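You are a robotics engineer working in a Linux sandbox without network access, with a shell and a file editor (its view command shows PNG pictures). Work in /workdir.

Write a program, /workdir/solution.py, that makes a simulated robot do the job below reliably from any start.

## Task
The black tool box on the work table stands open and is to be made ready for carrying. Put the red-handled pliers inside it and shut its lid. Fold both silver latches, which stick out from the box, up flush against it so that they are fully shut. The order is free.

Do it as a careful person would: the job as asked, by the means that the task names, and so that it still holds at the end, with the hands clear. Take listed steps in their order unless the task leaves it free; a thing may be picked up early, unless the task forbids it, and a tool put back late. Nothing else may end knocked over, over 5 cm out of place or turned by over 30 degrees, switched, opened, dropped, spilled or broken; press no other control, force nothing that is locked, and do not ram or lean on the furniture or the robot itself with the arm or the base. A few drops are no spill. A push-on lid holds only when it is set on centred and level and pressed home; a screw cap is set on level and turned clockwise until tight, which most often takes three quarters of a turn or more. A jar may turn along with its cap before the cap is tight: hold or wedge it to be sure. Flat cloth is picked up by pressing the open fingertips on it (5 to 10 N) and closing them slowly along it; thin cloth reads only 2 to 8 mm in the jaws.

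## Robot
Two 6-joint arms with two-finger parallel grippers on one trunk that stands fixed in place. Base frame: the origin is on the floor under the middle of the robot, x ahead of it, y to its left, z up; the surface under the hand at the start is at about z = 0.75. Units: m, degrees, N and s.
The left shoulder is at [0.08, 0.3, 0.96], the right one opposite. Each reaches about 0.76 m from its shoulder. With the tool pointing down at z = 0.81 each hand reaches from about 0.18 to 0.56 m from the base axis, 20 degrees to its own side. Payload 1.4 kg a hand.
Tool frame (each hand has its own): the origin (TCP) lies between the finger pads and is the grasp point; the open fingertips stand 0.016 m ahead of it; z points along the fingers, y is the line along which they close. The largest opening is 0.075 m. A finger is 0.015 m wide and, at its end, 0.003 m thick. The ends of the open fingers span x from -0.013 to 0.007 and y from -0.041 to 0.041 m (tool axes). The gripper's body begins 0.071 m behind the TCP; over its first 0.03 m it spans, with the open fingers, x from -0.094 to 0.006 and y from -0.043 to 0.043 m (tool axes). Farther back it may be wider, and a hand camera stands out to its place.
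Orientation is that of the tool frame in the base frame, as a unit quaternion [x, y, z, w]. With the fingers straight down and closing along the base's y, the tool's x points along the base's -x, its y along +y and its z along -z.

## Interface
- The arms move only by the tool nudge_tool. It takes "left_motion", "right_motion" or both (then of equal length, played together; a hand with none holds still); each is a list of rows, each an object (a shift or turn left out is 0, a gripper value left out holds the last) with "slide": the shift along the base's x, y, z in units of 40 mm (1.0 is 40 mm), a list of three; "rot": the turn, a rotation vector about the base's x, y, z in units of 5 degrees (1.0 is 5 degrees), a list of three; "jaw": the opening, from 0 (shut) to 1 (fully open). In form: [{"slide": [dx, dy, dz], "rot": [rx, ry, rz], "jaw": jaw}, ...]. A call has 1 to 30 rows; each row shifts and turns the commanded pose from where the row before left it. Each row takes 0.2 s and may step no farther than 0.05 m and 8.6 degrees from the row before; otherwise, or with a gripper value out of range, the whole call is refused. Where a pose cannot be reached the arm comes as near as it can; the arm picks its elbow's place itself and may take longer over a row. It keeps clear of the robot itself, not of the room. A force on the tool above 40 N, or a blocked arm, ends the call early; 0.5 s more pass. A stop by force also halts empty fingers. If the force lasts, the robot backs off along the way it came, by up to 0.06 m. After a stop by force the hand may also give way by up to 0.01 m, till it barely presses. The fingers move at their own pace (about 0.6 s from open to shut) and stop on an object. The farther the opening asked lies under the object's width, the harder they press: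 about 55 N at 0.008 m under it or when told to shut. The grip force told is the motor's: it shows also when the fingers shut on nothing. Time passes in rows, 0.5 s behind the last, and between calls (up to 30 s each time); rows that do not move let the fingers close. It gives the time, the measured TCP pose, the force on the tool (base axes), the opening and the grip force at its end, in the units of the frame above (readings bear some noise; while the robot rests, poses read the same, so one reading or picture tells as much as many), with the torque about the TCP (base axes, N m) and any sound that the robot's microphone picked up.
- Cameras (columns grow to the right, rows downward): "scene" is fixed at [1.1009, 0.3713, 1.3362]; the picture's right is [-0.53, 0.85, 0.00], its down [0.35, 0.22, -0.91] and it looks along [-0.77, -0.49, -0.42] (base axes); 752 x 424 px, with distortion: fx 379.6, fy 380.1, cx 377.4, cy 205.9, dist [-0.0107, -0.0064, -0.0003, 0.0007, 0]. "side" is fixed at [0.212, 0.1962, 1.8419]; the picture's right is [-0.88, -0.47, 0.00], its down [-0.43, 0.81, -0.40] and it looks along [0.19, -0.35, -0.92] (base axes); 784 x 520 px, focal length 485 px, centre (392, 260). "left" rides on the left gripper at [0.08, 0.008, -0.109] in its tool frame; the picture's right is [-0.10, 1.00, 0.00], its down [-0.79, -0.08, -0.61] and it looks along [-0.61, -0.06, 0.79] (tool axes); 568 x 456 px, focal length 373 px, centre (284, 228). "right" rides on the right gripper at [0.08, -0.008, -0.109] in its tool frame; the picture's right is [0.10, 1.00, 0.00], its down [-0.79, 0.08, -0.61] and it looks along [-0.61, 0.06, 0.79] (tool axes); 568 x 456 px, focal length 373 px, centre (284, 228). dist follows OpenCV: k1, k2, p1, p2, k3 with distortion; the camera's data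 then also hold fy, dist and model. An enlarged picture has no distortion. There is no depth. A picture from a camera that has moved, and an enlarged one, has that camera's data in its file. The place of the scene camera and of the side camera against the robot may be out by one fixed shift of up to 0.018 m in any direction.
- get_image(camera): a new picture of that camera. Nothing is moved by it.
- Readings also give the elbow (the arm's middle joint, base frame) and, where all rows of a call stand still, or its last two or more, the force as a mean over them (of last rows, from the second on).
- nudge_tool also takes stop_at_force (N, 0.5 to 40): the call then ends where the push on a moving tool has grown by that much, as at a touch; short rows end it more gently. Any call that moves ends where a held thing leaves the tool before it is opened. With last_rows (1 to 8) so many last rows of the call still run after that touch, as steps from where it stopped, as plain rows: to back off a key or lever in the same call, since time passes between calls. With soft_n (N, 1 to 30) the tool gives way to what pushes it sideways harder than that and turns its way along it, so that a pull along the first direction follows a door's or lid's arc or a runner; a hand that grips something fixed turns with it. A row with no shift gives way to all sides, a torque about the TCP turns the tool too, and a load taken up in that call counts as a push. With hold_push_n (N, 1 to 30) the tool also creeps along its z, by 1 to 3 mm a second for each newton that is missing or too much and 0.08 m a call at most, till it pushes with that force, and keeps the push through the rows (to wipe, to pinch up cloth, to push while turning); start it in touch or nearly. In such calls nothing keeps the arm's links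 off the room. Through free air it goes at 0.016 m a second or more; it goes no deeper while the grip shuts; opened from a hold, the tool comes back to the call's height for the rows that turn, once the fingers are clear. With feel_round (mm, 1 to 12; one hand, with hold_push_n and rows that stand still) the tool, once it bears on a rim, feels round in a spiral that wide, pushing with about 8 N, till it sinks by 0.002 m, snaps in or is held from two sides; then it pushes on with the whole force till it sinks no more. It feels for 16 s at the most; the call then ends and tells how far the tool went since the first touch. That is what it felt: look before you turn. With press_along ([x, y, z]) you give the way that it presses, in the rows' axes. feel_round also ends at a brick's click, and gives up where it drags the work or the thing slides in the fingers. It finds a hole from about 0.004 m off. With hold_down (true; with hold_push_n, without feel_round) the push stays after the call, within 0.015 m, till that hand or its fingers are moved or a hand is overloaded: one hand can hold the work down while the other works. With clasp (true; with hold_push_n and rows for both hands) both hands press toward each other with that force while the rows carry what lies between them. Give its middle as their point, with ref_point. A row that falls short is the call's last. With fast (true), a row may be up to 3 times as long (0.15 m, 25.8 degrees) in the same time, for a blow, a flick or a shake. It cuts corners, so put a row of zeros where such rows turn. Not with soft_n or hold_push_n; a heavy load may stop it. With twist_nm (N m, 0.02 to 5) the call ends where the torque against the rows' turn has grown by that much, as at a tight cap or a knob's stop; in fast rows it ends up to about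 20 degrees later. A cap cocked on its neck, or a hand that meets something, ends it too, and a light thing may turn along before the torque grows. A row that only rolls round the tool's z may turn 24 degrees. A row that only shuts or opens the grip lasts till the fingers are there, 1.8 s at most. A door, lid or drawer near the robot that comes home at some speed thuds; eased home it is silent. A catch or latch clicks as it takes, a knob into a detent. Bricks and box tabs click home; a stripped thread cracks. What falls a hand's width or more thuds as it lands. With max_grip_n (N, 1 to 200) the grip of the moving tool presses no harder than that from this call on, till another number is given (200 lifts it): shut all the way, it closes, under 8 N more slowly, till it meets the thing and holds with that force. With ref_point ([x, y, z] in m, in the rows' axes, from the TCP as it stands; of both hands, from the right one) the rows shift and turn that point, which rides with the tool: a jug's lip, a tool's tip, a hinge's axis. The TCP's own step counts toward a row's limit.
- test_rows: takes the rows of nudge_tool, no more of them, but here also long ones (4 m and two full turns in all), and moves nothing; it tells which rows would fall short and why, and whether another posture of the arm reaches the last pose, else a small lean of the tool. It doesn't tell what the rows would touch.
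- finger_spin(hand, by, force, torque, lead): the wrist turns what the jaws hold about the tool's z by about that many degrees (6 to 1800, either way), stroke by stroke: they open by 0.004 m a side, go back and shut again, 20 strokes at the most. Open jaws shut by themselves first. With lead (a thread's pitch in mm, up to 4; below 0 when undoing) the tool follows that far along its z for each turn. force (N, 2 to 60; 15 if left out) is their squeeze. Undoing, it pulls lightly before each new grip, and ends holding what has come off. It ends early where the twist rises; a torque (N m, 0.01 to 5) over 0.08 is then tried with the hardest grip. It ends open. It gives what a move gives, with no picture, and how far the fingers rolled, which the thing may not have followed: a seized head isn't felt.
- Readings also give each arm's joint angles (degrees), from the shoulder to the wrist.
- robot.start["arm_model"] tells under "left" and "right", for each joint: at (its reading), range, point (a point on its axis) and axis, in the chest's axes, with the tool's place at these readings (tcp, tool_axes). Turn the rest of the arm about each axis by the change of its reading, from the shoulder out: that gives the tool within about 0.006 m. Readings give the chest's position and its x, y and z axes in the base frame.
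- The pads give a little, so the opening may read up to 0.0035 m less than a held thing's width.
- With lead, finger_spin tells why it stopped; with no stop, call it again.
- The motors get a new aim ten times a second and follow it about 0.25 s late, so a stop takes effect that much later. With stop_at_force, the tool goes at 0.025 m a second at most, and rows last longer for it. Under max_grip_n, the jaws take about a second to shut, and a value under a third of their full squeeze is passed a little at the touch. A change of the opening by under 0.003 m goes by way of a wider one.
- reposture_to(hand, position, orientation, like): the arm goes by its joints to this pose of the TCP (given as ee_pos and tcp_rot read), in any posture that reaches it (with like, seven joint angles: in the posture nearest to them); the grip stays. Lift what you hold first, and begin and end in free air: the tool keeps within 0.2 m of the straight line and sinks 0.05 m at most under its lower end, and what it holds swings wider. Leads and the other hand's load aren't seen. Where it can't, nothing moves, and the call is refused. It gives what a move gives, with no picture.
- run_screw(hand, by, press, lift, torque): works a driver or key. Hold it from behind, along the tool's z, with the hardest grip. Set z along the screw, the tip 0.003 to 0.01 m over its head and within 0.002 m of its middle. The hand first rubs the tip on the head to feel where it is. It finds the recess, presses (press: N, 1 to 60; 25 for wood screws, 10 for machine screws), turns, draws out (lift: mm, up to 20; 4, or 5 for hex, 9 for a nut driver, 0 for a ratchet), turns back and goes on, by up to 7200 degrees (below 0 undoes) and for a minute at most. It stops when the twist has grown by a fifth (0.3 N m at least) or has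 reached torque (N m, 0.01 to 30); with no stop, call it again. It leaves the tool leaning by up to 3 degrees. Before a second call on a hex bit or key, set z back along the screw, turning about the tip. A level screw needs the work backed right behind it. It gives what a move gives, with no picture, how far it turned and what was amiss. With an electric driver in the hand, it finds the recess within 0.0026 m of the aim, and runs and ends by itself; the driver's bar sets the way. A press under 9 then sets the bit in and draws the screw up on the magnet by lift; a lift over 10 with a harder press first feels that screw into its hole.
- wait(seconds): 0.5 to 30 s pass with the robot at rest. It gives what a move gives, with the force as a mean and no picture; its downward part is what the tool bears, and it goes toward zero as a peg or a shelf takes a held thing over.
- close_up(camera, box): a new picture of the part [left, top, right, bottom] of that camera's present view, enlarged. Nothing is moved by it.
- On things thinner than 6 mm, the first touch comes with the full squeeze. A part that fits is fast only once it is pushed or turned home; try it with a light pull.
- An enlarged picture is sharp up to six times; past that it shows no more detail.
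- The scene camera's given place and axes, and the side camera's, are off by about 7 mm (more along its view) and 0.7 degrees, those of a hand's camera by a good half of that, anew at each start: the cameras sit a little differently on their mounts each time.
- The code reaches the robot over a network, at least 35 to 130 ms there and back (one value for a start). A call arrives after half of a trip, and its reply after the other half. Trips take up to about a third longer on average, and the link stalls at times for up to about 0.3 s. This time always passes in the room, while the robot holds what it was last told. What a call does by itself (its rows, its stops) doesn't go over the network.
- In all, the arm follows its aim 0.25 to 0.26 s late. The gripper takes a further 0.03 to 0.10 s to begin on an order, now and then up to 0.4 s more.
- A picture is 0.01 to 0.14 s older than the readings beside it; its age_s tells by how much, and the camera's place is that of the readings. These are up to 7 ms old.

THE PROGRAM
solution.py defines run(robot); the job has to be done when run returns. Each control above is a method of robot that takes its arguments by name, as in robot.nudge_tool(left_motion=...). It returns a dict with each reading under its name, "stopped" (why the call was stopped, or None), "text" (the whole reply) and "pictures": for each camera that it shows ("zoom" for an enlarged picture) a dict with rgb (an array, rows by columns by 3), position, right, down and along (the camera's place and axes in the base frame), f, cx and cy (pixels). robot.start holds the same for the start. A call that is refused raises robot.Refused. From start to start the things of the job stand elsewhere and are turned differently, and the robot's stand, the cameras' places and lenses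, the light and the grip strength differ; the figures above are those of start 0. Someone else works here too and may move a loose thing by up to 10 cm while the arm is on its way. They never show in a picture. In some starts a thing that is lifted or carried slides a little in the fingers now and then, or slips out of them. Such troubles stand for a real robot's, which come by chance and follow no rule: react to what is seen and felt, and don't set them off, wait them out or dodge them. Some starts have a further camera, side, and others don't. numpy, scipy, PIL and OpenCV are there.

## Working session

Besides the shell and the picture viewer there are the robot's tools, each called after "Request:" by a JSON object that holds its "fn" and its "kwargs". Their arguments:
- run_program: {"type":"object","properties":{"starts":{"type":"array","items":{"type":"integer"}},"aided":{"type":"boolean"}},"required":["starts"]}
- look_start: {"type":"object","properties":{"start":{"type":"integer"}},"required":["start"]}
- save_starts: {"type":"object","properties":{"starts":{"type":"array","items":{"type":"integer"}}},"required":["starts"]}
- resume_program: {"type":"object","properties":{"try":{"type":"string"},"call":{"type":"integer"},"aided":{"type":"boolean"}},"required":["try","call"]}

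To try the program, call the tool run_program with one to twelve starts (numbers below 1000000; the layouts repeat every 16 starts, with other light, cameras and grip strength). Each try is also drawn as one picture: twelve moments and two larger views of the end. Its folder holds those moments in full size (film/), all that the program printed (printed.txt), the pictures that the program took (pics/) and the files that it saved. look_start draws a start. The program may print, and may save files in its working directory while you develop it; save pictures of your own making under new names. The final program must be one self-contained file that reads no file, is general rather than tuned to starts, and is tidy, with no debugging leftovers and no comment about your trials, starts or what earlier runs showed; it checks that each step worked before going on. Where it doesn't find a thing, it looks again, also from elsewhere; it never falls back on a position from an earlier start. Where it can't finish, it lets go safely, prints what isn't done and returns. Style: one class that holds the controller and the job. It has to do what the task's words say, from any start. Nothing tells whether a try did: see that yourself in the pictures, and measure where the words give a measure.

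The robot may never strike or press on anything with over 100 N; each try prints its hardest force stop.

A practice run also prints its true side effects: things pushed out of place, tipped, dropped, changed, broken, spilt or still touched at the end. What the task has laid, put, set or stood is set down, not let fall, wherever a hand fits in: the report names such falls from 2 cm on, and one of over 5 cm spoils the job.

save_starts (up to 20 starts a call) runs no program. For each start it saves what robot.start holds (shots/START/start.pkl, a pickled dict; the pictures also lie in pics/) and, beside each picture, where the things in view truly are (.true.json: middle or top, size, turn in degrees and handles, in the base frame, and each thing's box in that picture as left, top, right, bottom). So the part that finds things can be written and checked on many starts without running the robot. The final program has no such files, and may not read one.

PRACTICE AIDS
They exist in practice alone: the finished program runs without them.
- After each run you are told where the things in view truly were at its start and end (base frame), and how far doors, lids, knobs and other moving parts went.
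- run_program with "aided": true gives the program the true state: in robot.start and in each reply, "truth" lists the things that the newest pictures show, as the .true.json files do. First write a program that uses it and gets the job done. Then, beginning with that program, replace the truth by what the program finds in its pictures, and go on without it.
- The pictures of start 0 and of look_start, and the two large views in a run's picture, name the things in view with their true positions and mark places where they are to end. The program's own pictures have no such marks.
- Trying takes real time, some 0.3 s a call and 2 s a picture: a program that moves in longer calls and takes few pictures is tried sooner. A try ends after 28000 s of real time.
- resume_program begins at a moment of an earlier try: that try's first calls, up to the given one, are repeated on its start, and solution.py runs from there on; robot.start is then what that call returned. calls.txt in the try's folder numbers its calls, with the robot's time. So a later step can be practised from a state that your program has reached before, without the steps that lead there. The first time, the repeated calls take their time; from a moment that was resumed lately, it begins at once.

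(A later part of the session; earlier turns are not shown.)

View /workdir/runs/030_start267/film.png

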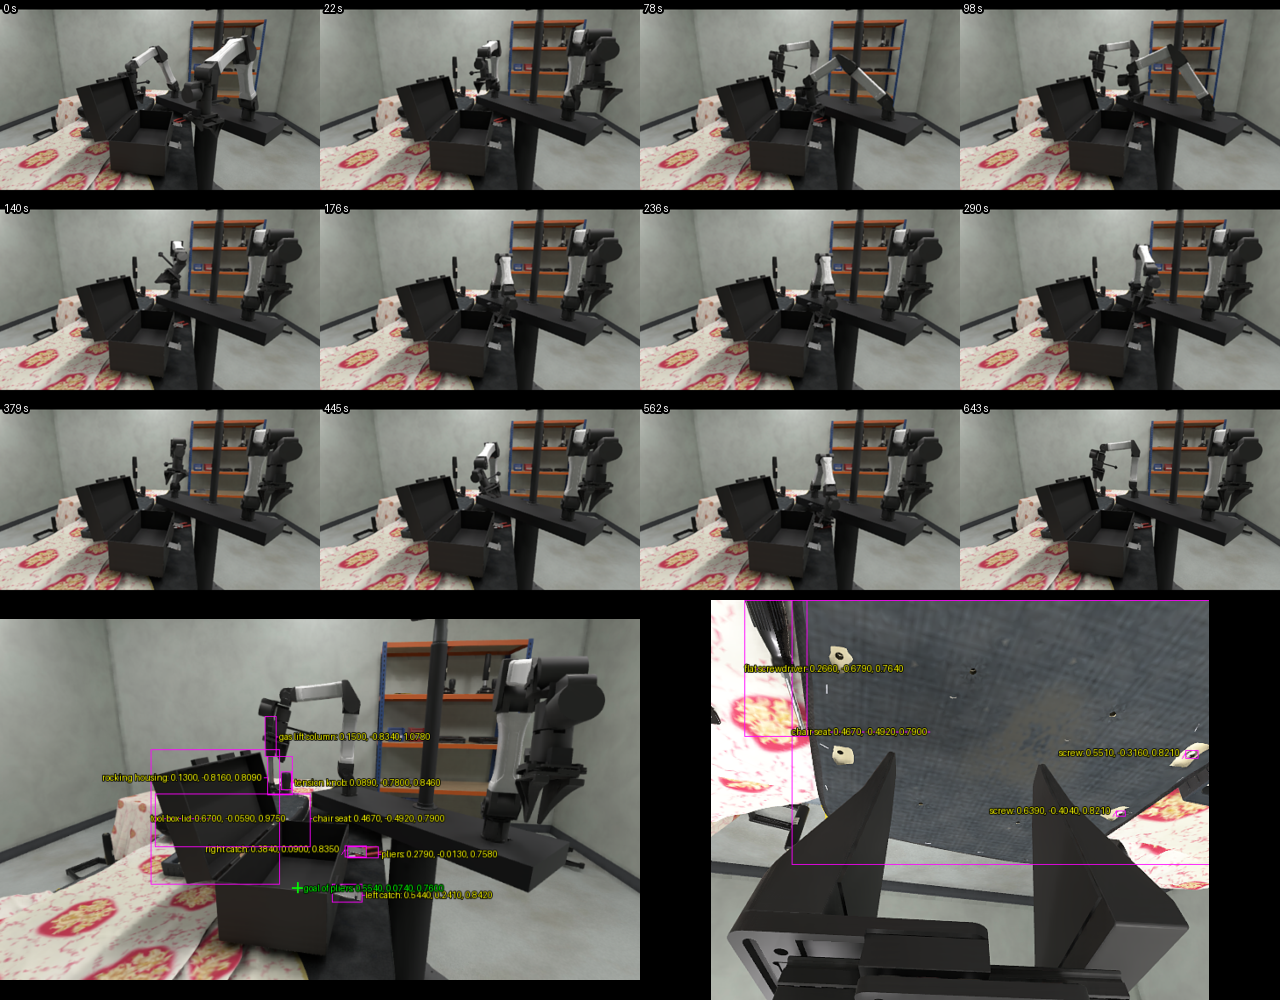

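```bash
cd /workdir && wc -l main.py && grep -n "^def \|^class \|    def " main.py && ls; ls runs 2>/dev/null | tail -5
```

```text
1545 main.py
72:def other(side):
76:def turn(axis, degrees):
86:def shift(x=0.0, y=0.0, z=0.0):
94:def to_pose(vector):
102:def to_vector(pose):
107:def place(pose, points):
112:def grid(*values):
117:def distances(points, frame, half):
123:def leaning(heading, tilt, lean=0.0):
128:def best_of(plans):
133:def outline(pliers, half=HANDLE + STEEL):
139:def breadth(pliers, along):
145:def middle(pliers):
149:def moved(pliers, change):
153:def likely(match):
157:def sure(match):
161:class ToolBoxPacker:
164:    def __init__(self, robot):
199:    def joints_from(self, side, degrees):
203:    def read_joints(self, side):
206:    def read_pose(self, side):
211:    def joint_errors(self, side):
214:    def shoulder_error(self, side, state=None):
218:    def joints(self, side):
222:    def tool(self, side):
226:    def links(self, side, joints):
237:    def forward(self, side, joints):
240:    def inverse(self, side, pose, least_bend=0.0):
262:    def joint_room(self, side, joints):
271:    def build_box_model(self):
306:    def part_pose(part, angle):
311:    def part_poses(self, angles):
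314:    def edges(self, angles):
321:    def box_from(vector):
326:    def box(self):
330:    def table(self):
336:    def solids(self, angles=None, box=None, floor=0.0):
349:    def balls(self, side, joints, jaw):
361:    def arm_balls(self, side, parked=False):
367:    def clearance(self, side, joints, jaw, solids, touch=(), load=None, parked=False):
396:    def move(self, side, poses, jaw=None, pace=0.03):
415:    def play(self, side, rows, final=True, **options):
435:    def restate_aim(self, side):
449:    def grip(self, side, opening, force=200):
455:    def release(self, side):
458:    def miss(self, side, pose):
462:    def settle(self, side, pose, within=0.002, most=0.02):
472:    def sink(self, side, pose):
481:    def touch_down(self, side, pose, depth, give):
493:    def travel(self, side, pose, jaw=None, pace=0.04):
498:        def clearances(joints):
527:    def free_hands(self):
530:    def rest_pose(self, side):
535:    def park(self, side):
539:    def back_off(self, side):
557:    def search(self, build, bounds, sides=SIDES, jaw=OPEN, touch=(), angles=None, load=None, least=0.004):
599:    def given_pose(picture):
605:    def take_picture(self, camera):
613:    def camera_pose(self, picture, state=None):
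623:    def project(picture, points):
637:    def unblocked(points, eye, solids=((), (), ()), balls=None):
658:    def robot_balls(self):
662:    def viewpoint(self, side, points, groups, near=None, from_above=False):
701:    def edge_maps(picture, reach):
718:    def edge_support(self, picture, views, points, steps, reach):
728:    def edges_in_sight(self, picture, view, angles):
735:    def fit_box(self, picture, view, angles):
759:            def misfit(change):
777:    def guesses_nearby(self, picture, angles):
791:    def guesses_anywhere(self, picture, angles):
822:    def first_covariance(self):
835:    def predict(self, picture, state):
837:        def view(values):
844:    def loosen(self, row, spread):
849:    def box_may_have_slid(self, distance):
852:    def fuse(self, picture, fit, limit=np.inf):
867:    def observe(self, picture, anywhere=False, lids=()):
900:    def measure_angle(self, part, pictures):
913:    def find_box(self, lid_moved=False):
928:    def scout_for_box(self, lids):
940:    def sight_box(self, side, before=None):
955:    def half_pattern(x, y):
957:        def beside(line):
968:    def plane_view(self, picture, plane, x, y):
981:    def match_pliers(self, picture, plane, half):
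1004:    def refine_match(self, maps, corner, cell, guess):
1012:        def pliers(values):
1015:        def sample(images, values):
1026:    def spot_pliers(self, picture, near=None, raised=0.0):
1036:    def in_box(self, pliers):
1040:    def inspect_pliers(self, side, pliers, before=None):
1057:    def survey(self):
1081:    def distance_to(self, side, pliers):
1085:    def find_pliers(self):
1087:        def guesses():
1104:    def hold(pitch, lean=0.0, jaw=OPEN):
1109:    def plan_hold(self, side, jaw, places, half=0, ease=None):
1114:        def build(along, pitch, lean, skew, flip, slant_x, slant_y):
1129:    def plan_grasp(self, sides):
1139:    def plan_tugging(self, sides):
1146:    def plan_setting_down(self, side, load):
1152:        def build(x, y, roll, tilt, lean, slant_x, slant_y, rearing):
1166:    def pick_up(self):
1195:    def seize(self, side, path, jaw):
1226:    def follow_pliers(self, seen, lengthwise=True):
1237:    def note_obstacle(self, side):
1250:    def tug(self, side):
1268:    def lift_out(self, side):
1270:        def build(x, y, slant_x, slant_y):
1282:    def holds(self, side):
1288:    def lying_below(self, side):
1294:    def set_down(self, side):
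1312:    def let_go(self, side, pose):
1318:    def stow_pliers(self):
1332:    def lid_stages(self, angles):
1336:    def plan_lowering(self, angle, sides):
1345:        def build(spot, first_skew, last_skew, first_dip, last_dip, flip):
1364:    def plan_drawing(self, angle):
1369:        def build(end, x, first_dip, last_dip, flip):
1379:    def aim_at_box(self, side, path):
1389:    def shut_lid(self):
1408:    def draw_lid(self, side, path):
1417:    def leave_lid(self, side, put_back=False):
1429:    def lower_lid(self, side, path):
1442:    def check_part(self, side, part):
1450:    def plan_folding(self, part):
1455:        def build(heading, tilt, roll):
1464:    def fold_latch(self, part):
1487:    def get_ready(self):
1495:    def draw_back(self, put_down=False):
1514:    def achieve(self, step, *arguments):
1531:    def run(self):
1544:def run(robot):
dev
dump.py
gm.py
main.py
mk.sh
mont.py
pics
runs
shots
solution.py
start0
v
030_start265
030_start266
030_start267
030_start268
030_start269
```

```bash
cd /workdir && sed -n 1,600p main.py
```

```text
"""Puts the pliers into the tool box, eases its lid shut and folds up both latches.

The box is found by fitting a model of its edges to the pictures. Every fit also tells how far
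that camera and its arm are out, so the hands are aimed by where they truly are. Each step picks
the best of many tool paths by reach and clearance, and is checked before the next one begins.
Units are metres and degrees; joint angles and the estimator's state are in radians.
"""
from collections import namedtuple

import cv2
import numpy as np
from numpy.linalg import inv, norm
from scipy.ndimage import map_coordinates
from scipy.optimize import minimize
from scipy.spatial.transform import Rotation

X, Y, Z = range(3)
SIDES = ("left", "right")

# The box. Its frame lies in the middle of its floor: x toward the hinge, y along it, z up.
DEPTH, LENGTH, WALL = 0.1025, 0.2, 0.003  # half depth, half length, wall
BOTTOM, RIM, LID_TOP = -0.004, 0.1185, 0.1745
HINGE = (0.108, 0.0, 0.1195)
LATCH_PIVOTS = ((-0.1085, 0.11, 0.091), (-0.1085, -0.11, 0.091))
LATCH_PLATE = ((-0.0115, -0.021, -0.002), (-0.0085, 0.021, 0.052))  # from its pivot, when shut
BODY, LID, LEFT_LATCH, RIGHT_LATCH = range(4)
PART_NAMES = ("body", "lid", "left latch", "right latch")
WIDE_OPEN = (0.0, 105.0, 100.0, 100.0)
HANDOVER = 60.0  # a lid that is out of reach is drawn to this angle by one hand, for the other to take
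# The fingertips' track (x, z): down in front of a latch, in under it, up, home, and away again.
LATCH_TRACK = ((-0.2, 0.16), (-0.19, 0.05), (-0.135, 0.05), (-0.135, 0.105), (-0.129, 0.121), (-0.113, 0.121),
               (-0.18, 0.16))

# The pliers. Their frame lies in the pivot, x toward the jaws; the lines (x, y) are those of the left half.
HANDLE = ((-0.125, 0.0205), (-0.105, 0.021), (-0.087, 0.021), (-0.067, 0.019), (-0.047, 0.0168), (-0.036, 0.015))
STEEL = ((-0.026, 0.0125), (-0.01, 0.007), (0.0, 0.0), (0.016, -0.006), (0.036, -0.004))
PLIERS_BALANCE = -0.052  # where they are carried
PLIERS_MIDDLE = 0.009  # above what they lie on
DANGLING = ((0, 0, -0.045), (0, 0, -0.085))  # from the tool, should they swing down in the fingers
HELD = 0.05  # the jaws' opening across both handles
PITCHES = (-30, -15, 0, 15, 30)  # of the tool along the pliers
# Where they are and how far they are spread; how well they matched in a picture, and how much of them showed.
Pliers = namedtuple("Pliers", "pose spread score shown", defaults=(0.0, 0.0, 0.0))

# The robot.
TABLE = 0.75
CLUTTER = 0.09  # the hands travel higher than this above the table
OBSTACLE = (0.05, 0.12, CLUTTER / 2)  # the half size given to a thing that a hand has met there
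JOINT_ERRORS = np.radians([1.0, 1.0, 1.5, 3.5, 2.0, 4.0])  # typical, between the read and the true angles
BUMP = 12.0  # newtons; more than the joints' friction shows on the way down
OPEN, PINCH = 0.075, 0.038  # openings of the jaws
UPPER_ARM, FOREARM, FOREARM_CRANK, WRIST = 0.264, 0.2522, 0.2402, 0.074
TOOL_LENGTH, TOOL_CRANK = 0.1663, 0.044
TRUNK = (((-0.06, -0.44, 0.8), (0.17, 0.44, 0.87)), ((-0.05, -0.04, 0.87), (0.04, 0.04, 1.6)))
DOWN = np.diag([-1.0, 1.0, -1.0, 1.0])
FINGERTIP = np.array([(1, 0, 0, 0.003), (0, 1, 0, 0), (0, 0, 1, -0.016), (0, 0, 0, 1)])  # the tool, from its tips
# Balls (x, y, z, radius) in the tool's frame; a finger's y counts from its pad outward.
FINGER_BALLS = np.array([
    (-0.005, 0.001, 0.010, 0.007), (-0.007, 0.003, -0.004, 0.011), (-0.005, 0.006, -0.022, 0.012),
    (-0.025, 0.005, -0.022, 0.011), (-0.008, 0.012, -0.044, 0.016), (-0.035, 0.012, -0.044, 0.016),
    (-0.060, 0.012, -0.050, 0.014), (-0.082, 0.012, -0.060, 0.013), (-0.008, 0.017, -0.065, 0.016),
    (-0.045, 0.017, -0.065, 0.016)])
HAND_BALLS = np.array(
    [(x, y, -0.075, 0.017) for x in (-0.008, -0.044, -0.08) for y in (-0.034, -0.011, 0.011, 0.034)]
    + [(-0.044, 0, z, 0.033) for z in (-0.1, -0.135, -0.17)] + [(-0.08, 0, -0.095, 0.02)]
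    + [(x, 0, -0.12, 0.012) for x in (0.0, 0.025, 0.05)] + [(0.086, 0, -0.117, 0.025)])

# The rows of the estimator's state, six values each: the box's pose, and the errors of the arms and cameras.
ROWS = {"box": 0, "left arm": 1, "right arm": 2, "left": 3, "right": 4, "scene": 5, "side": 6, "shoulders": 7}


def other(side):
    return "left" if side == "right" else "right"


def turn(axis, degrees):
    """Turns about a frame's own axis, as 4 x 4 matrices."""
    angle = np.radians(degrees)
    pose = np.zeros(np.shape(angle) + (4, 4)) + np.eye(4)
    i, j = (axis + 1) % 3, (axis + 2) % 3
    pose[..., i, i] = pose[..., j, j] = np.cos(angle)
    pose[..., j, i], pose[..., i, j] = np.sin(angle), -np.sin(angle)
    return pose


def shift(x=0.0, y=0.0, z=0.0):
    """Shifts, as 4 x 4 matrices."""
    offset = np.stack(np.broadcast_arrays(x, y, z), -1)
    pose = np.zeros(offset.shape[:-1] + (4, 4)) + np.eye(4)
    pose[..., :3, 3] = offset
    return pose


def to_pose(vector):
    """The pose for a shift and a rotation vector."""
    vector = np.asarray(vector, float)
    pose = shift(vector[..., 0], vector[..., 1], vector[..., 2])
    pose[..., :3, :3] = Rotation.from_rotvec(vector[..., 3:]).as_matrix()
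    return pose


def to_vector(pose):
    """The shift and the rotation vector of a pose."""
    return np.r_[pose[:3, 3], Rotation.from_matrix(pose[:3, :3]).as_rotvec()]


def place(pose, points):
    """Points (n, 3) of a frame in the frame that holds it."""
    return np.asarray(points) @ np.swapaxes(pose[..., :3, :3], -1, -2) + pose[..., None, :3, 3]


def grid(*values):
    """All combinations of the values, each as a column."""
    return [axis.reshape(-1, 1) for axis in np.meshgrid(*(np.asarray(v, float) for v in values))]


def distances(points, frame, half):
    """From points to a cuboid; below zero inside it."""
    beyond = abs((points - frame[:3, 3]) @ frame[:3, :3]) - half
    return norm(np.maximum(beyond, 0), axis=-1) + np.minimum(beyond.max(-1), 0)


def leaning(heading, tilt, lean=0.0):
    """The tool with its fingers down, tilted forward by tilt and sideways by lean."""
    return turn(Z, heading) @ turn(X, lean) @ turn(Y, -np.asarray(tilt)) @ DOWN


def best_of(plans):
    """The plan with the highest merit, or None."""
    return max(filter(None, plans), key=lambda plan: plan[0], default=None)


def outline(pliers, half=HANDLE + STEEL):
    """Points (x, y) of the pliers' left half and their twins on the right, in the frame that holds the pliers."""
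    left = np.c_[half, np.zeros(len(half))] @ turn(Z, pliers.spread / 2)[:3, :3]
    return place(pliers.pose, np.vstack([left, left * (1, -1, 1)]))


def breadth(pliers, along):
    """Across both halves, at that place along them."""
    x, y = np.transpose(HANDLE + STEEL)
    return 2 * (np.interp(along, x, abs(y)) + abs(along) * np.tan(np.radians(pliers.spread / 2))) + 0.012


def middle(pliers):
    return place(pliers.pose, [(PLIERS_BALANCE, 0, 0)])[0]


def moved(pliers, change):
    return pliers._replace(pose=change @ pliers.pose)


def likely(match):
    return match.score > 0.56 and match.shown > 0.2


def sure(match):
    return match.score > 0.68 and match.shown > 0.85


class ToolBoxPacker:
    """The controller and the job. A step that cannot go on raises RuntimeError."""

    def __init__(self, robot):
        self.robot = robot
        self.reading = start = robot.start
        self.rng = np.random.default_rng(0)
        self.fixed_cameras = [name for name in ("side", "scene") if name in start["pictures"]]
        self.shoulder, self.joint_sign, self.joint_range = {}, {}, {}
        for side in SIDES:
            model = start["arm_model"][side]
            points, axes = np.array(model["point"]) + start["chest position"], np.array(model["axis"])
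            self.shoulder[side] = np.r_[points[0, :2], points[1, 2]]
            self.joint_sign[side] = np.sign([axes[0, Z], 1, 1, 1, -axes[5, X], -axes[6, Z]])
            self.joint_range[side] = np.sort([self.joints_from(side, end) for end in np.transpose(model["range"])], 0)
        self.aim = {side: self.read_pose(side) for side in SIDES}
        self.trim = {side: np.zeros(3) for side in SIDES}
        self.jaw = {side: OPEN for side in SIDES}
        self.adrift = set()  # the hands whose commanded pose is known only roughly since a stop
        self.load = {side: None for side in SIDES}  # the pliers, in the frame of the tool that holds them
        self.pliers = None  # where they were last known to lie
        self.obstacles = []  # the frames of things met beside them; x points into each
        self.way_up = None  # the path on which they were lifted
        self.drawn = {}  # for a hand that holds the lid, the path on which it has drawn it
        self.ease = {}  # each hand's merit in setting them down, by PITCHES
        self.lenses = {side: dict(start["pictures"][side]) for side in SIDES}
        self.lens_mounts = {side: inv(self.aim[side]) @ self.given_pose(self.lenses[side]) for side in SIDES}

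        self.state = np.zeros((len(ROWS), 6))
        self.state[0, Z] = TABLE + 0.01
        self.covariance = self.first_covariance()
        self.last_look = {side: self.read_joints(side) for side in SIDES}
        self.box_found = False
        self.angles = np.array(WIDE_OPEN)
        self.build_box_model()

    # ------------------------------------------------------------------ kinematics

    def joints_from(self, side, degrees):
        """Heading, shoulder, elbow, wrist pitch, wrist swing and roll from the seven readings."""
        return np.radians(np.delete(degrees, 2) - [0, 0, 0, 0, 90, 0]) * self.joint_sign[side]

    def read_joints(self, side):
        return self.joints_from(side, self.reading[side + "_joint angles"])

    def read_pose(self, side):
        pose = shift(*self.reading[side + "_ee_pos"])
        pose[:3, :3] = Rotation.from_quat(self.reading[side + "_tcp_rot"]).as_matrix()
        return pose

    def joint_errors(self, side):
        return self.state[ROWS[side + " arm"]]

    def shoulder_error(self, side, state=None):
        """The shift of a whole arm against its readings."""
        return (self.state if state is None else state)[ROWS["shoulders"]].reshape(2, 3)[SIDES.index(side)]

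    def joints(self, side):
        """The joints' true angles."""
        return self.inverse(side, shift(*self.shoulder_error(side)) @ self.read_pose(side))[0] + self.joint_errors(side)

    def tool(self, side):
        """The tool's true pose."""
        return self.forward(side, self.joints(side))

    def links(self, side, joints):
        """The frames of the upper arm, the forearm, the wrist and the tool; z runs along each."""
        q = np.moveaxis(np.degrees(joints), -1, 0)
        crank = np.degrees(FOREARM_CRANK)
        shoulder = self.shoulder[side] + self.shoulder_error(side)
        upper = shift(*shoulder) @ turn(Z, q[0]) @ shift(x=0.02) @ turn(Y, q[1])
        fore = upper @ shift(z=UPPER_ARM) @ turn(Y, q[2] - crank)
        wrist = fore @ shift(z=FOREARM) @ turn(Y, q[3] + crank)
        tool = wrist @ shift(z=WRIST) @ turn(X, q[4]) @ turn(Z, q[5]) @ shift(TOOL_CRANK, 0, TOOL_LENGTH)
        return upper, fore, wrist, tool

    def forward(self, side, joints):
        return self.links(side, joints)[-1]

    def inverse(self, side, pose, least_bend=0.0):
        """The joint angles for tool poses, and the degrees left to the nearest joint limit.

        The arm falls short of poses for which its elbow would bend by less than least_bend degrees.
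        """
        x, z = pose[..., :3, X], pose[..., :3, Z]
        centre = pose[..., :3, 3] - TOOL_LENGTH * z - TOOL_CRANK * x - self.shoulder[side] - self.shoulder_error(side)
        heading = np.arctan2(centre[..., Y], centre[..., X])
        cos, sin = np.cos(heading), np.sin(heading)
        swing = np.arcsin(np.clip(z[..., X] * sin - z[..., Y] * cos, -1, 1))
        pitch = (np.arctan2(z[..., X] * cos + z[..., Y] * sin, z[..., Z]) + 0.6) % (2 * np.pi) - 0.6
        out = np.hypot(centre[..., X], centre[..., Y]) - 0.02 - WRIST * np.sin(pitch)
        up = centre[..., Z] - WRIST * np.cos(pitch)
        straightness = (out**2 + up**2 - UPPER_ARM**2 - FOREARM**2) / (2 * UPPER_ARM * FOREARM)
        bend = np.arccos(np.clip(straightness, -1, np.cos(np.radians(least_bend))))
        shoulder = np.arctan2(out, up) - np.arctan2(FOREARM * np.sin(bend), UPPER_ARM + FOREARM * np.cos(bend))
        elbow = bend + FOREARM_CRANK
        unrolled = np.stack([np.cos(pitch) * cos, np.cos(pitch) * sin, -np.sin(pitch)], -1)
        roll = np.arctan2((x * np.cross(z, unrolled)).sum(-1), (x * unrolled).sum(-1))
        joints = np.stack([heading, shoulder, elbow, pitch - shoulder - elbow, swing, roll], -1)
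        return joints, self.joint_room(side, joints)

    def joint_room(self, side, joints):
        """Degrees to the nearest limit, by the true and by the read angles; a straight elbow is one."""
        low, high = self.joint_range[side]
        errors = self.joint_errors(side)
        room = np.minimum(joints - low - np.maximum(errors, 0), high - joints + np.minimum(errors, 0)).min(-1)
        return np.degrees(np.minimum(room, joints[..., 2] - FOREARM_CRANK - np.radians(14)))

    # ------------------------------------------------------------------ the box and the room

    def build_box_model(self):
        """Sets up the box's solids and points along its edges, each in the frame of the shut box."""
        solids, edges = [], []
        for part, closed, rim in ((BODY, BOTTOM, RIM), (LID, LID_TOP, RIM + 0.001)):
            inner = closed + (-BOTTOM if part == BODY else -WALL)
            name = PART_NAMES[part]
            solids.append((part, "floor" if part == BODY else name, (-DEPTH, -LENGTH, closed), (DEPTH, LENGTH, inner)))
            for s in (-1, 1):
                solids.append((part, name, (s * DEPTH, -LENGTH, closed), (s * (DEPTH - WALL), LENGTH, rim)))
                solids.append((part, "lid side" if part == LID else name,
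                               (-DEPTH, s * LENGTH, closed), (DEPTH, s * (LENGTH - WALL), rim)))
            for inset, far in ((0.0, closed), (WALL, inner)):
                corners = np.array([(-1, -1), (-1, 1), (1, 1), (1, -1)]) * (DEPTH - inset, LENGTH - inset)
                for a, b in zip(corners, np.roll(corners, 1, 0)):
                    edges += [(part, (*a, rim), (*b, rim)), (part, (*a, far), (*b, far)), (part, (*a, rim), (*a, far))]
        solids.append((LID, "handle", (-0.008, -0.075, LID_TOP + 0.022), (0.008, 0.075, LID_TOP + 0.038)))
        for part, pivot in zip((LEFT_LATCH, RIGHT_LATCH), LATCH_PIVOTS):
            low, high = np.add(LATCH_PLATE, pivot)
            solids.append((part, PART_NAMES[part], low, high))
            x = (low[X] + high[X]) / 2
            corners = [(x, low[Y], low[Z]), (x, low[Y], high[Z]), (x, high[Y], high[Z]), (x, high[Y], low[Z])]
            edges += [(part, a, b) for a, b in zip(corners, corners[1:])]
        self.solid_part, self.solid_name, low, high = (np.array(column) for column in zip(*solids))
< truncated lines 294-339 >
...igh) / 2).T), (high - low) / 2, np.array(["trunk", "trunk", "table"])
        for frame in self.obstacles:
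            frames, halves = np.vstack([frames, [frame]]), np.vstack([halves, OBSTACLE])
            names = np.r_[names, ["obstacle"]]
        if box is None and not self.box_found:
            return frames, halves, names
        parts = self.part_poses(self.angles if angles is None else angles)[self.solid_part]
        placed = (self.box if box is None else box) @ parts @ self.solid_frame
        return np.vstack([frames, placed]), np.vstack([halves, self.solid_half]), np.r_[names, self.solid_name]

    def balls(self, side, joints, jaw):
        """Balls that cover an arm: those of the fingers, the hand, the forearm and the upper arm."""
        upper, fore, wrist, tool = self.links(side, joints)
        finger = FINGER_BALLS + (0, jaw / 2, 0, 0)
        groups = (
            (tool, np.vstack([finger, finger * (1, -1, 1, 1)])),
            (tool, HAND_BALLS),
            (wrist, np.array([(0, 0, 0, 0.044), (-0.04, 0, WRIST, 0.04), (-0.068, 0, WRIST, 0.04)])),
            (fore, np.array([(-0.055 * (1 - s), 0, s * FOREARM, 0.038) for s in (0.2, 0.4, 0.6, 0.8)])),
            (upper, np.array([(0, 0, s * UPPER_ARM, 0.045) for s in (-0.15, 0, 0.2, 0.4, 0.6, 0.8, 1)])))
        return [(place(frame, balls[:, :3]), balls[:, 3]) for frame, balls in groups]

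    def arm_balls(self, side, parked=False):
        """The centres and radii of all balls of an arm, where it is or where it is parked."""
        joints = self.inverse(side, self.rest_pose(side))[0] if parked else self.joints(side)
        centres, radii = zip(*self.balls(side, joints, self.reading[side + "_grip_width"]))
        return np.vstack(centres), np.concatenate(radii)

    def clearance(self, side, joints, jaw, solids, touch=(), load=None, parked=False):
        """The least distance of the arm from the solids, from itself and from the other arm (as it is, or parked).

        The fingers and the pliers in them (load) may touch the solids named in touch.
        """
        frames, halves, names = solids
        fingers, hand, wrist, fore, upper = self.balls(side, joints, jaw)
        soft = [fingers]
        if load is not None:
            tool = self.forward(side, joints)
            points = np.concatenate([place(tool, outline(load)), tool[..., None, :3, 3] + DANGLING], -2)
            soft.append((points, np.full(points.shape[-2], 0.014)))
        other_arm = self.arm_balls(other(side), parked)
        least = np.full(joints.shape[:-1], np.inf)
        for groups, skipped in ((soft, touch), ([hand, wrist, fore], ())):
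            centres = np.concatenate([group[0] for group in groups], -2)
            radii = np.concatenate([group[1] for group in groups])
            for frame, half, name in zip(frames, halves, names):
                if name not in skipped:
                    least = np.minimum(least, (distances(centres, frame, half) - radii).min(-1))
        pairs = [(group, upper) for group in (*soft, hand)]
        pairs += [(group, other_arm) for group in (*soft, hand, wrist, fore)]
        for (a, radii_a), (b, radii_b) in pairs:
            squares = (a**2).sum(-1)[..., None] + (b**2).sum(-1)[..., None, :] - 2 * a @ np.swapaxes(b, -1, -2)
            least = np.minimum(least, (np.sqrt(np.maximum(squares, 0)) - radii_a[:, None] - radii_b).min((-1, -2)))
        return least

    # ------------------------------------------------------------------ moving

    def move(self, side, poses, jaw=None, pace=0.03):
        """Takes the tool through true poses in straight lines, pace metres a row at most.

        The elbow is kept bent, since an outstretched arm reads its own friction as a large force.
        """
        self.jaw[side] = self.jaw[side] if jaw is None else jaw
        joints = self.inverse(side, np.reshape(poses, (-1, 4, 4)))[0] - self.joint_errors(side)
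        joints = self.inverse(side, shift(*self.trim[side]) @ self.forward(side, joints), least_bend=18)[0]
        rows = []
        for goal in shift(*-self.shoulder_error(side)) @ self.forward(side, joints):
            slide = goal[:3, 3] - self.aim[side][:3, 3]
            rotation = np.degrees(to_vector(goal @ inv(self.aim[side]))[3:])
            count = int(max(norm(slide) / pace, norm(rotation) / min(7.0, 400 * pace))) + 1
            rows += [{"slide": (slide / count / 0.04).tolist(), "rot": (rotation / count / 5).tolist(),
                      "jaw": float(self.jaw[side] / OPEN)}] * count
            self.aim[side] = goal
        for first in range(0, len(rows), 30):
            self.play(side, rows[first:first + 30], final=first + 30 >= len(rows))

    def play(self, side, rows, final=True, **options):
        """Sends one call. If it is stopped, the commanded pose starts anew from about where the tool is.

        An outstretched arm that merely hangs below the end of its move is reported as blocked; that is no mishap.
        """
        try:
            self.reading = self.robot.nudge_tool(**{side + "_motion": rows}, **options)
            trouble = self.reading["stopped"] or ("out of reach" in self.reading["text"] and "a pose is out of reach")
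        except self.robot.Refused as refusal:
            trouble = f"a move was refused ({refusal})"
        if trouble:
            sagging = (final and "blocked" in trouble and f"row {len(rows)} " in trouble
                       and self.read_pose(side)[Z, 3] < self.aim[side][Z, 3]
                       and norm(self.reading[side + "_force"]) < BUMP)
            self.aim[side] = self.read_pose(side)
            self.adrift.add(side)
            if not sagging:
                self.trim[side] = np.zeros(3)
                raise RuntimeError(f"{side} hand: {trouble}")

    def restate_aim(self, side):
        """Commands the aim outright, in free air, so that the next rows count from a known pose."""
        position, orientation = self.aim[side][:3, 3], Rotation.from_matrix(self.aim[side][:3, :3]).as_quat()
        try:
            self.reading = self.robot.reposture_to(hand=side, position=position.tolist(),
                                                   orientation=orientation.tolist(),
                                                   like=self.reading[side + "_joint angles"])
        except self.robot.Refused:
            return
        if self.reading["stopped"]:
            self.aim[side] = self.read_pose(side)
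        else:
            self.adrift.remove(side)

    def grip(self, side, opening, force=200):
        """Opens or shuts the fingers and returns the width that they reach."""
        self.jaw[side] = opening
        self.play(side, [{"jaw": float(opening / OPEN)}] * 4, max_grip_n=force)
        return self.reading[side + "_grip_width"]

    def release(self, side):
        self.grip(side, min(OPEN, self.reading[side + "_grip_width"] + 0.018))

    def miss(self, side, pose):
        """From the tool to where it should be."""
        return pose[:3, 3] - self.tool(side)[:3, 3]

    def settle(self, side, pose, within=0.002, most=0.02):
        """Offsets the commands till the soft arm has come to the pose; the offset stays."""
        for _ in range(4):
            miss = self.miss(side, pose)
            if norm(miss) < within:
                return
            self.trim[side] = self.trim[side] + 0.8 * miss
            self.trim[side] *= min(1.0, most / norm(self.trim[side]))
            self.move(side, pose, pace=0.01)

    def sink(self, side, pose):
        """Goes down to the pose in short steps; False if the hand comes to bear on something first."""
        way = self.miss(side, pose)
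        for rest in np.linspace(1, 0, int(norm(way) / 0.014) + 2)[1:]:
            self.move(side, shift(*(-rest * way)) @ pose, pace=0.015)
            if self.reading[side + "_force"][Z] > BUMP:
                return False
        return True

    def touch_down(self, side, pose, depth, give):
        """Lowers the command from the pose, by depth at most, till the tool bears hard or stays behind by give."""
        lowest, moving = self.tool(side)[Z, 3], 0.0
        for sunk in np.arange(0.004, depth, 0.004):
            if self.reading[side + "_force"][Z] > BUMP:
                return
            self.move(side, shift(z=-sunk) @ pose, pace=0.01)
            if self.tool(side)[Z, 3] < lowest - 0.0015:
                lowest, moving = self.tool(side)[Z, 3], sunk
            elif sunk - moving > give:
                return

    def travel(self, side, pose, jaw=None, pace=0.04):
        """Goes through free air, above the things on the table, by way of other postures if need be."""
        jaw = self.jaw[side] if jaw is None else jaw
        ends, widest = np.array([self.joints(side), self.inverse(side, pose)[0]]), max(jaw, self.jaw[side])

        def clearances(joints):
            return np.stack([self.clearance(side, joints, widest, self.solids(floor=floor), load=self.load[side])
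                             for floor in (0.0, CLUTTER)], -1)

        end_gaps, thirds = clearances(ends), np.linspace(*ends, 4)
        for spread, count in ((0, 1), (8, 40), (16, 80), (30, 160), (45, 320), (25, 640)):
            corners = np.tile(thirds, (count, 1, 1))
            scatter = self.rng.normal(size=(count, 1, 6)) + 0.5 * self.rng.normal(size=(count, 2, 6))
            corners[:, 1:3] += np.radians(spread) * scatter * (0.7, 1, 1, 1, 0.7, 0.7)
            corners = corners[(self.joint_room(side, corners[:, 1:3]) > (5 if spread else 0)).all(1)]
            routes = np.concatenate([np.linspace(corners[:, k], corners[:, k + 1], 9, axis=1)[:, 1:]
                                     for k in range(3)], 1)
            away = norm(routes[:, :, None, :4] - ends[:, :4], axis=-1, keepdims=True)
            needed = np.minimum((end_gaps + 0.04 * away).min(2), 0.035) - 0.004
            gaps = clearances(routes)
            cost = norm(np.diff(corners, axis=1), axis=-1).sum(1) + 100 * np.maximum(0.05 - gaps, 0).mean((1, 2))
            cost[(gaps < needed).any((1, 2))] = np.inf
            if np.isfinite(cost).any():
                best = corners[np.argmin(cost)]
                steps = [np.linspace(a, b, int(abs(b - a).max() / np.radians(5)) + 2)[1:]
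                         for a, b in zip(best, best[1:])]
                self.trim[side] = np.zeros(3)
                self.move(side, self.forward(side, np.vstack(steps)), jaw, pace)
                if side in self.adrift and self.load[side] is None:
                    self.restate_aim(side)
                return
        raise RuntimeError(f"{side} hand: no clear way through the air")

    @property
    def free_hands(self):
        return [side for side in SIDES if side not in self.drawn]

    def rest_pose(self, side):
        """Close to the shoulder and off to the hand's own side."""
        heading = 35 if side == "left" else -35
        return shift(*self.shoulder[side]) @ turn(Z, heading) @ shift(0.27, 0, 0.05) @ leaning(0, 15)

    def park(self, side):
        if side in self.free_hands and norm(self.miss(side, self.rest_pose(side))) > 0.02:
            self.travel(side, self.rest_pose(side))

    def back_off(self, side):
        """Draws the hand out of a tight place in short straight moves."""
        self.trim[side] = np.zeros(3)
        ways = np.array(grid(*[(-1, 0, 1)] * 3))[..., 0].T
        for _ in range(6):
            tool, joints = self.tool(side), self.joints(side)
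            free = self.clearance(side, joints, self.jaw[side], self.solids(floor=CLUTTER), load=self.load[side])
            if free > 0.015:
                return
            steps = np.vstack([ways[ways.any(1) & (ways[:, Z] >= 0)], -tool[:3, Z]])
            steps = steps / norm(steps, axis=1)[:, None]
            reach = steps[:, None] * np.linspace(0.01, 0.04, 4)[:, None]
            paths = shift(*np.moveaxis(reach, -1, 0)) @ tool
            joints, room = self.inverse(side, paths)
            gaps = self.clearance(side, joints, self.jaw[side], self.solids(), load=self.load[side])
            merit = np.minimum(gaps, 0.03).mean(1) + 0.006 * (steps[:, Z] - steps @ tool[:3, Z]) - (room.min(1) < 1)
            self.move(side, paths[np.argmax(merit)], pace=0.012)

    def search(self, build, bounds, sides=SIDES, jaw=OPEN, touch=(), angles=None, load=None, least=0.004):
        """Breeds the tool path with the most joint room and clearance for its cost: (merit, side, path) or None.

        build turns columns of values within bounds into paths and their costs.
        touch (as a list) and angles may differ from one pose of the paths to the next.
        The other arm is taken to be parked; one that holds the lid, from the third pose on.
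        """
        low, high = np.transpose(bounds)
        plans = []
        for side in sides:
            values = self.rng.uniform(low, high, (15000, len(low)))
            parents, merits = values[:0], np.zeros(0)
            for generation in range(16):
                paths, cost = build(*values.T[..., None])
                joints, room = self.inverse(side, paths)
                outward = np.degrees(joints[..., 0].mean(1)) * (1 if side == "left" else -1)
                room = np.min([room.min(1), 60 - outward, 55 - np.degrees(abs(np.diff(joints, axis=1)).max((1, 2)))], 0)
                merit = np.minimum(room, 14) / 14 - 0.3 * np.maximum(5 - room, 0) - cost[:, 0] + 1.5
                if generation:
                    kept = np.flatnonzero(merit > merits[-1])[:200]
                elif room.max() > -10:
                    kept = np.argsort(-np.minimum(room, 6), kind="stable")[:1200]
                else:
                    break
                gap = np.min([self.clearance(side, joints[kept, k], jaw,
                                             self.solids(None if angles is None else angles[k]),
                                             touch[k] if isinstance(touch, list) else touch, load,
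                                             parked=k > 1 or other(side) in self.free_hands)
                              for k in range(paths.shape[1])], 0)
                merit[kept] -= 75 * np.maximum(0.02 - gap, 0) + 200 * np.maximum(least + 0.002 - gap, 0)
                plans += [(merit[i], side, paths[i]) for i in kept[(room[kept] > 4) & (gap > least)]]
                parents, merits = np.vstack([parents, values[kept]]), np.r_[merits, merit[kept]]
                fittest = np.argsort(-merits)[:20]
                parents, merits = parents[fittest], merits[fittest]
                a, b, c = self.rng.choice(parents, (3, 800))
                scatter = 0.1 * 0.75**generation * (high - low) * self.rng.normal(size=a.shape)
                values = np.clip(a + self.rng.uniform(0, 0.8, (len(a), 1)) * (b - c) + scatter, low, high)
        return best_of(plans)

    # ------------------------------------------------------------------ pictures

    @staticmethod
    def given_pose(picture):
        pose = shift(*picture["position"])
```

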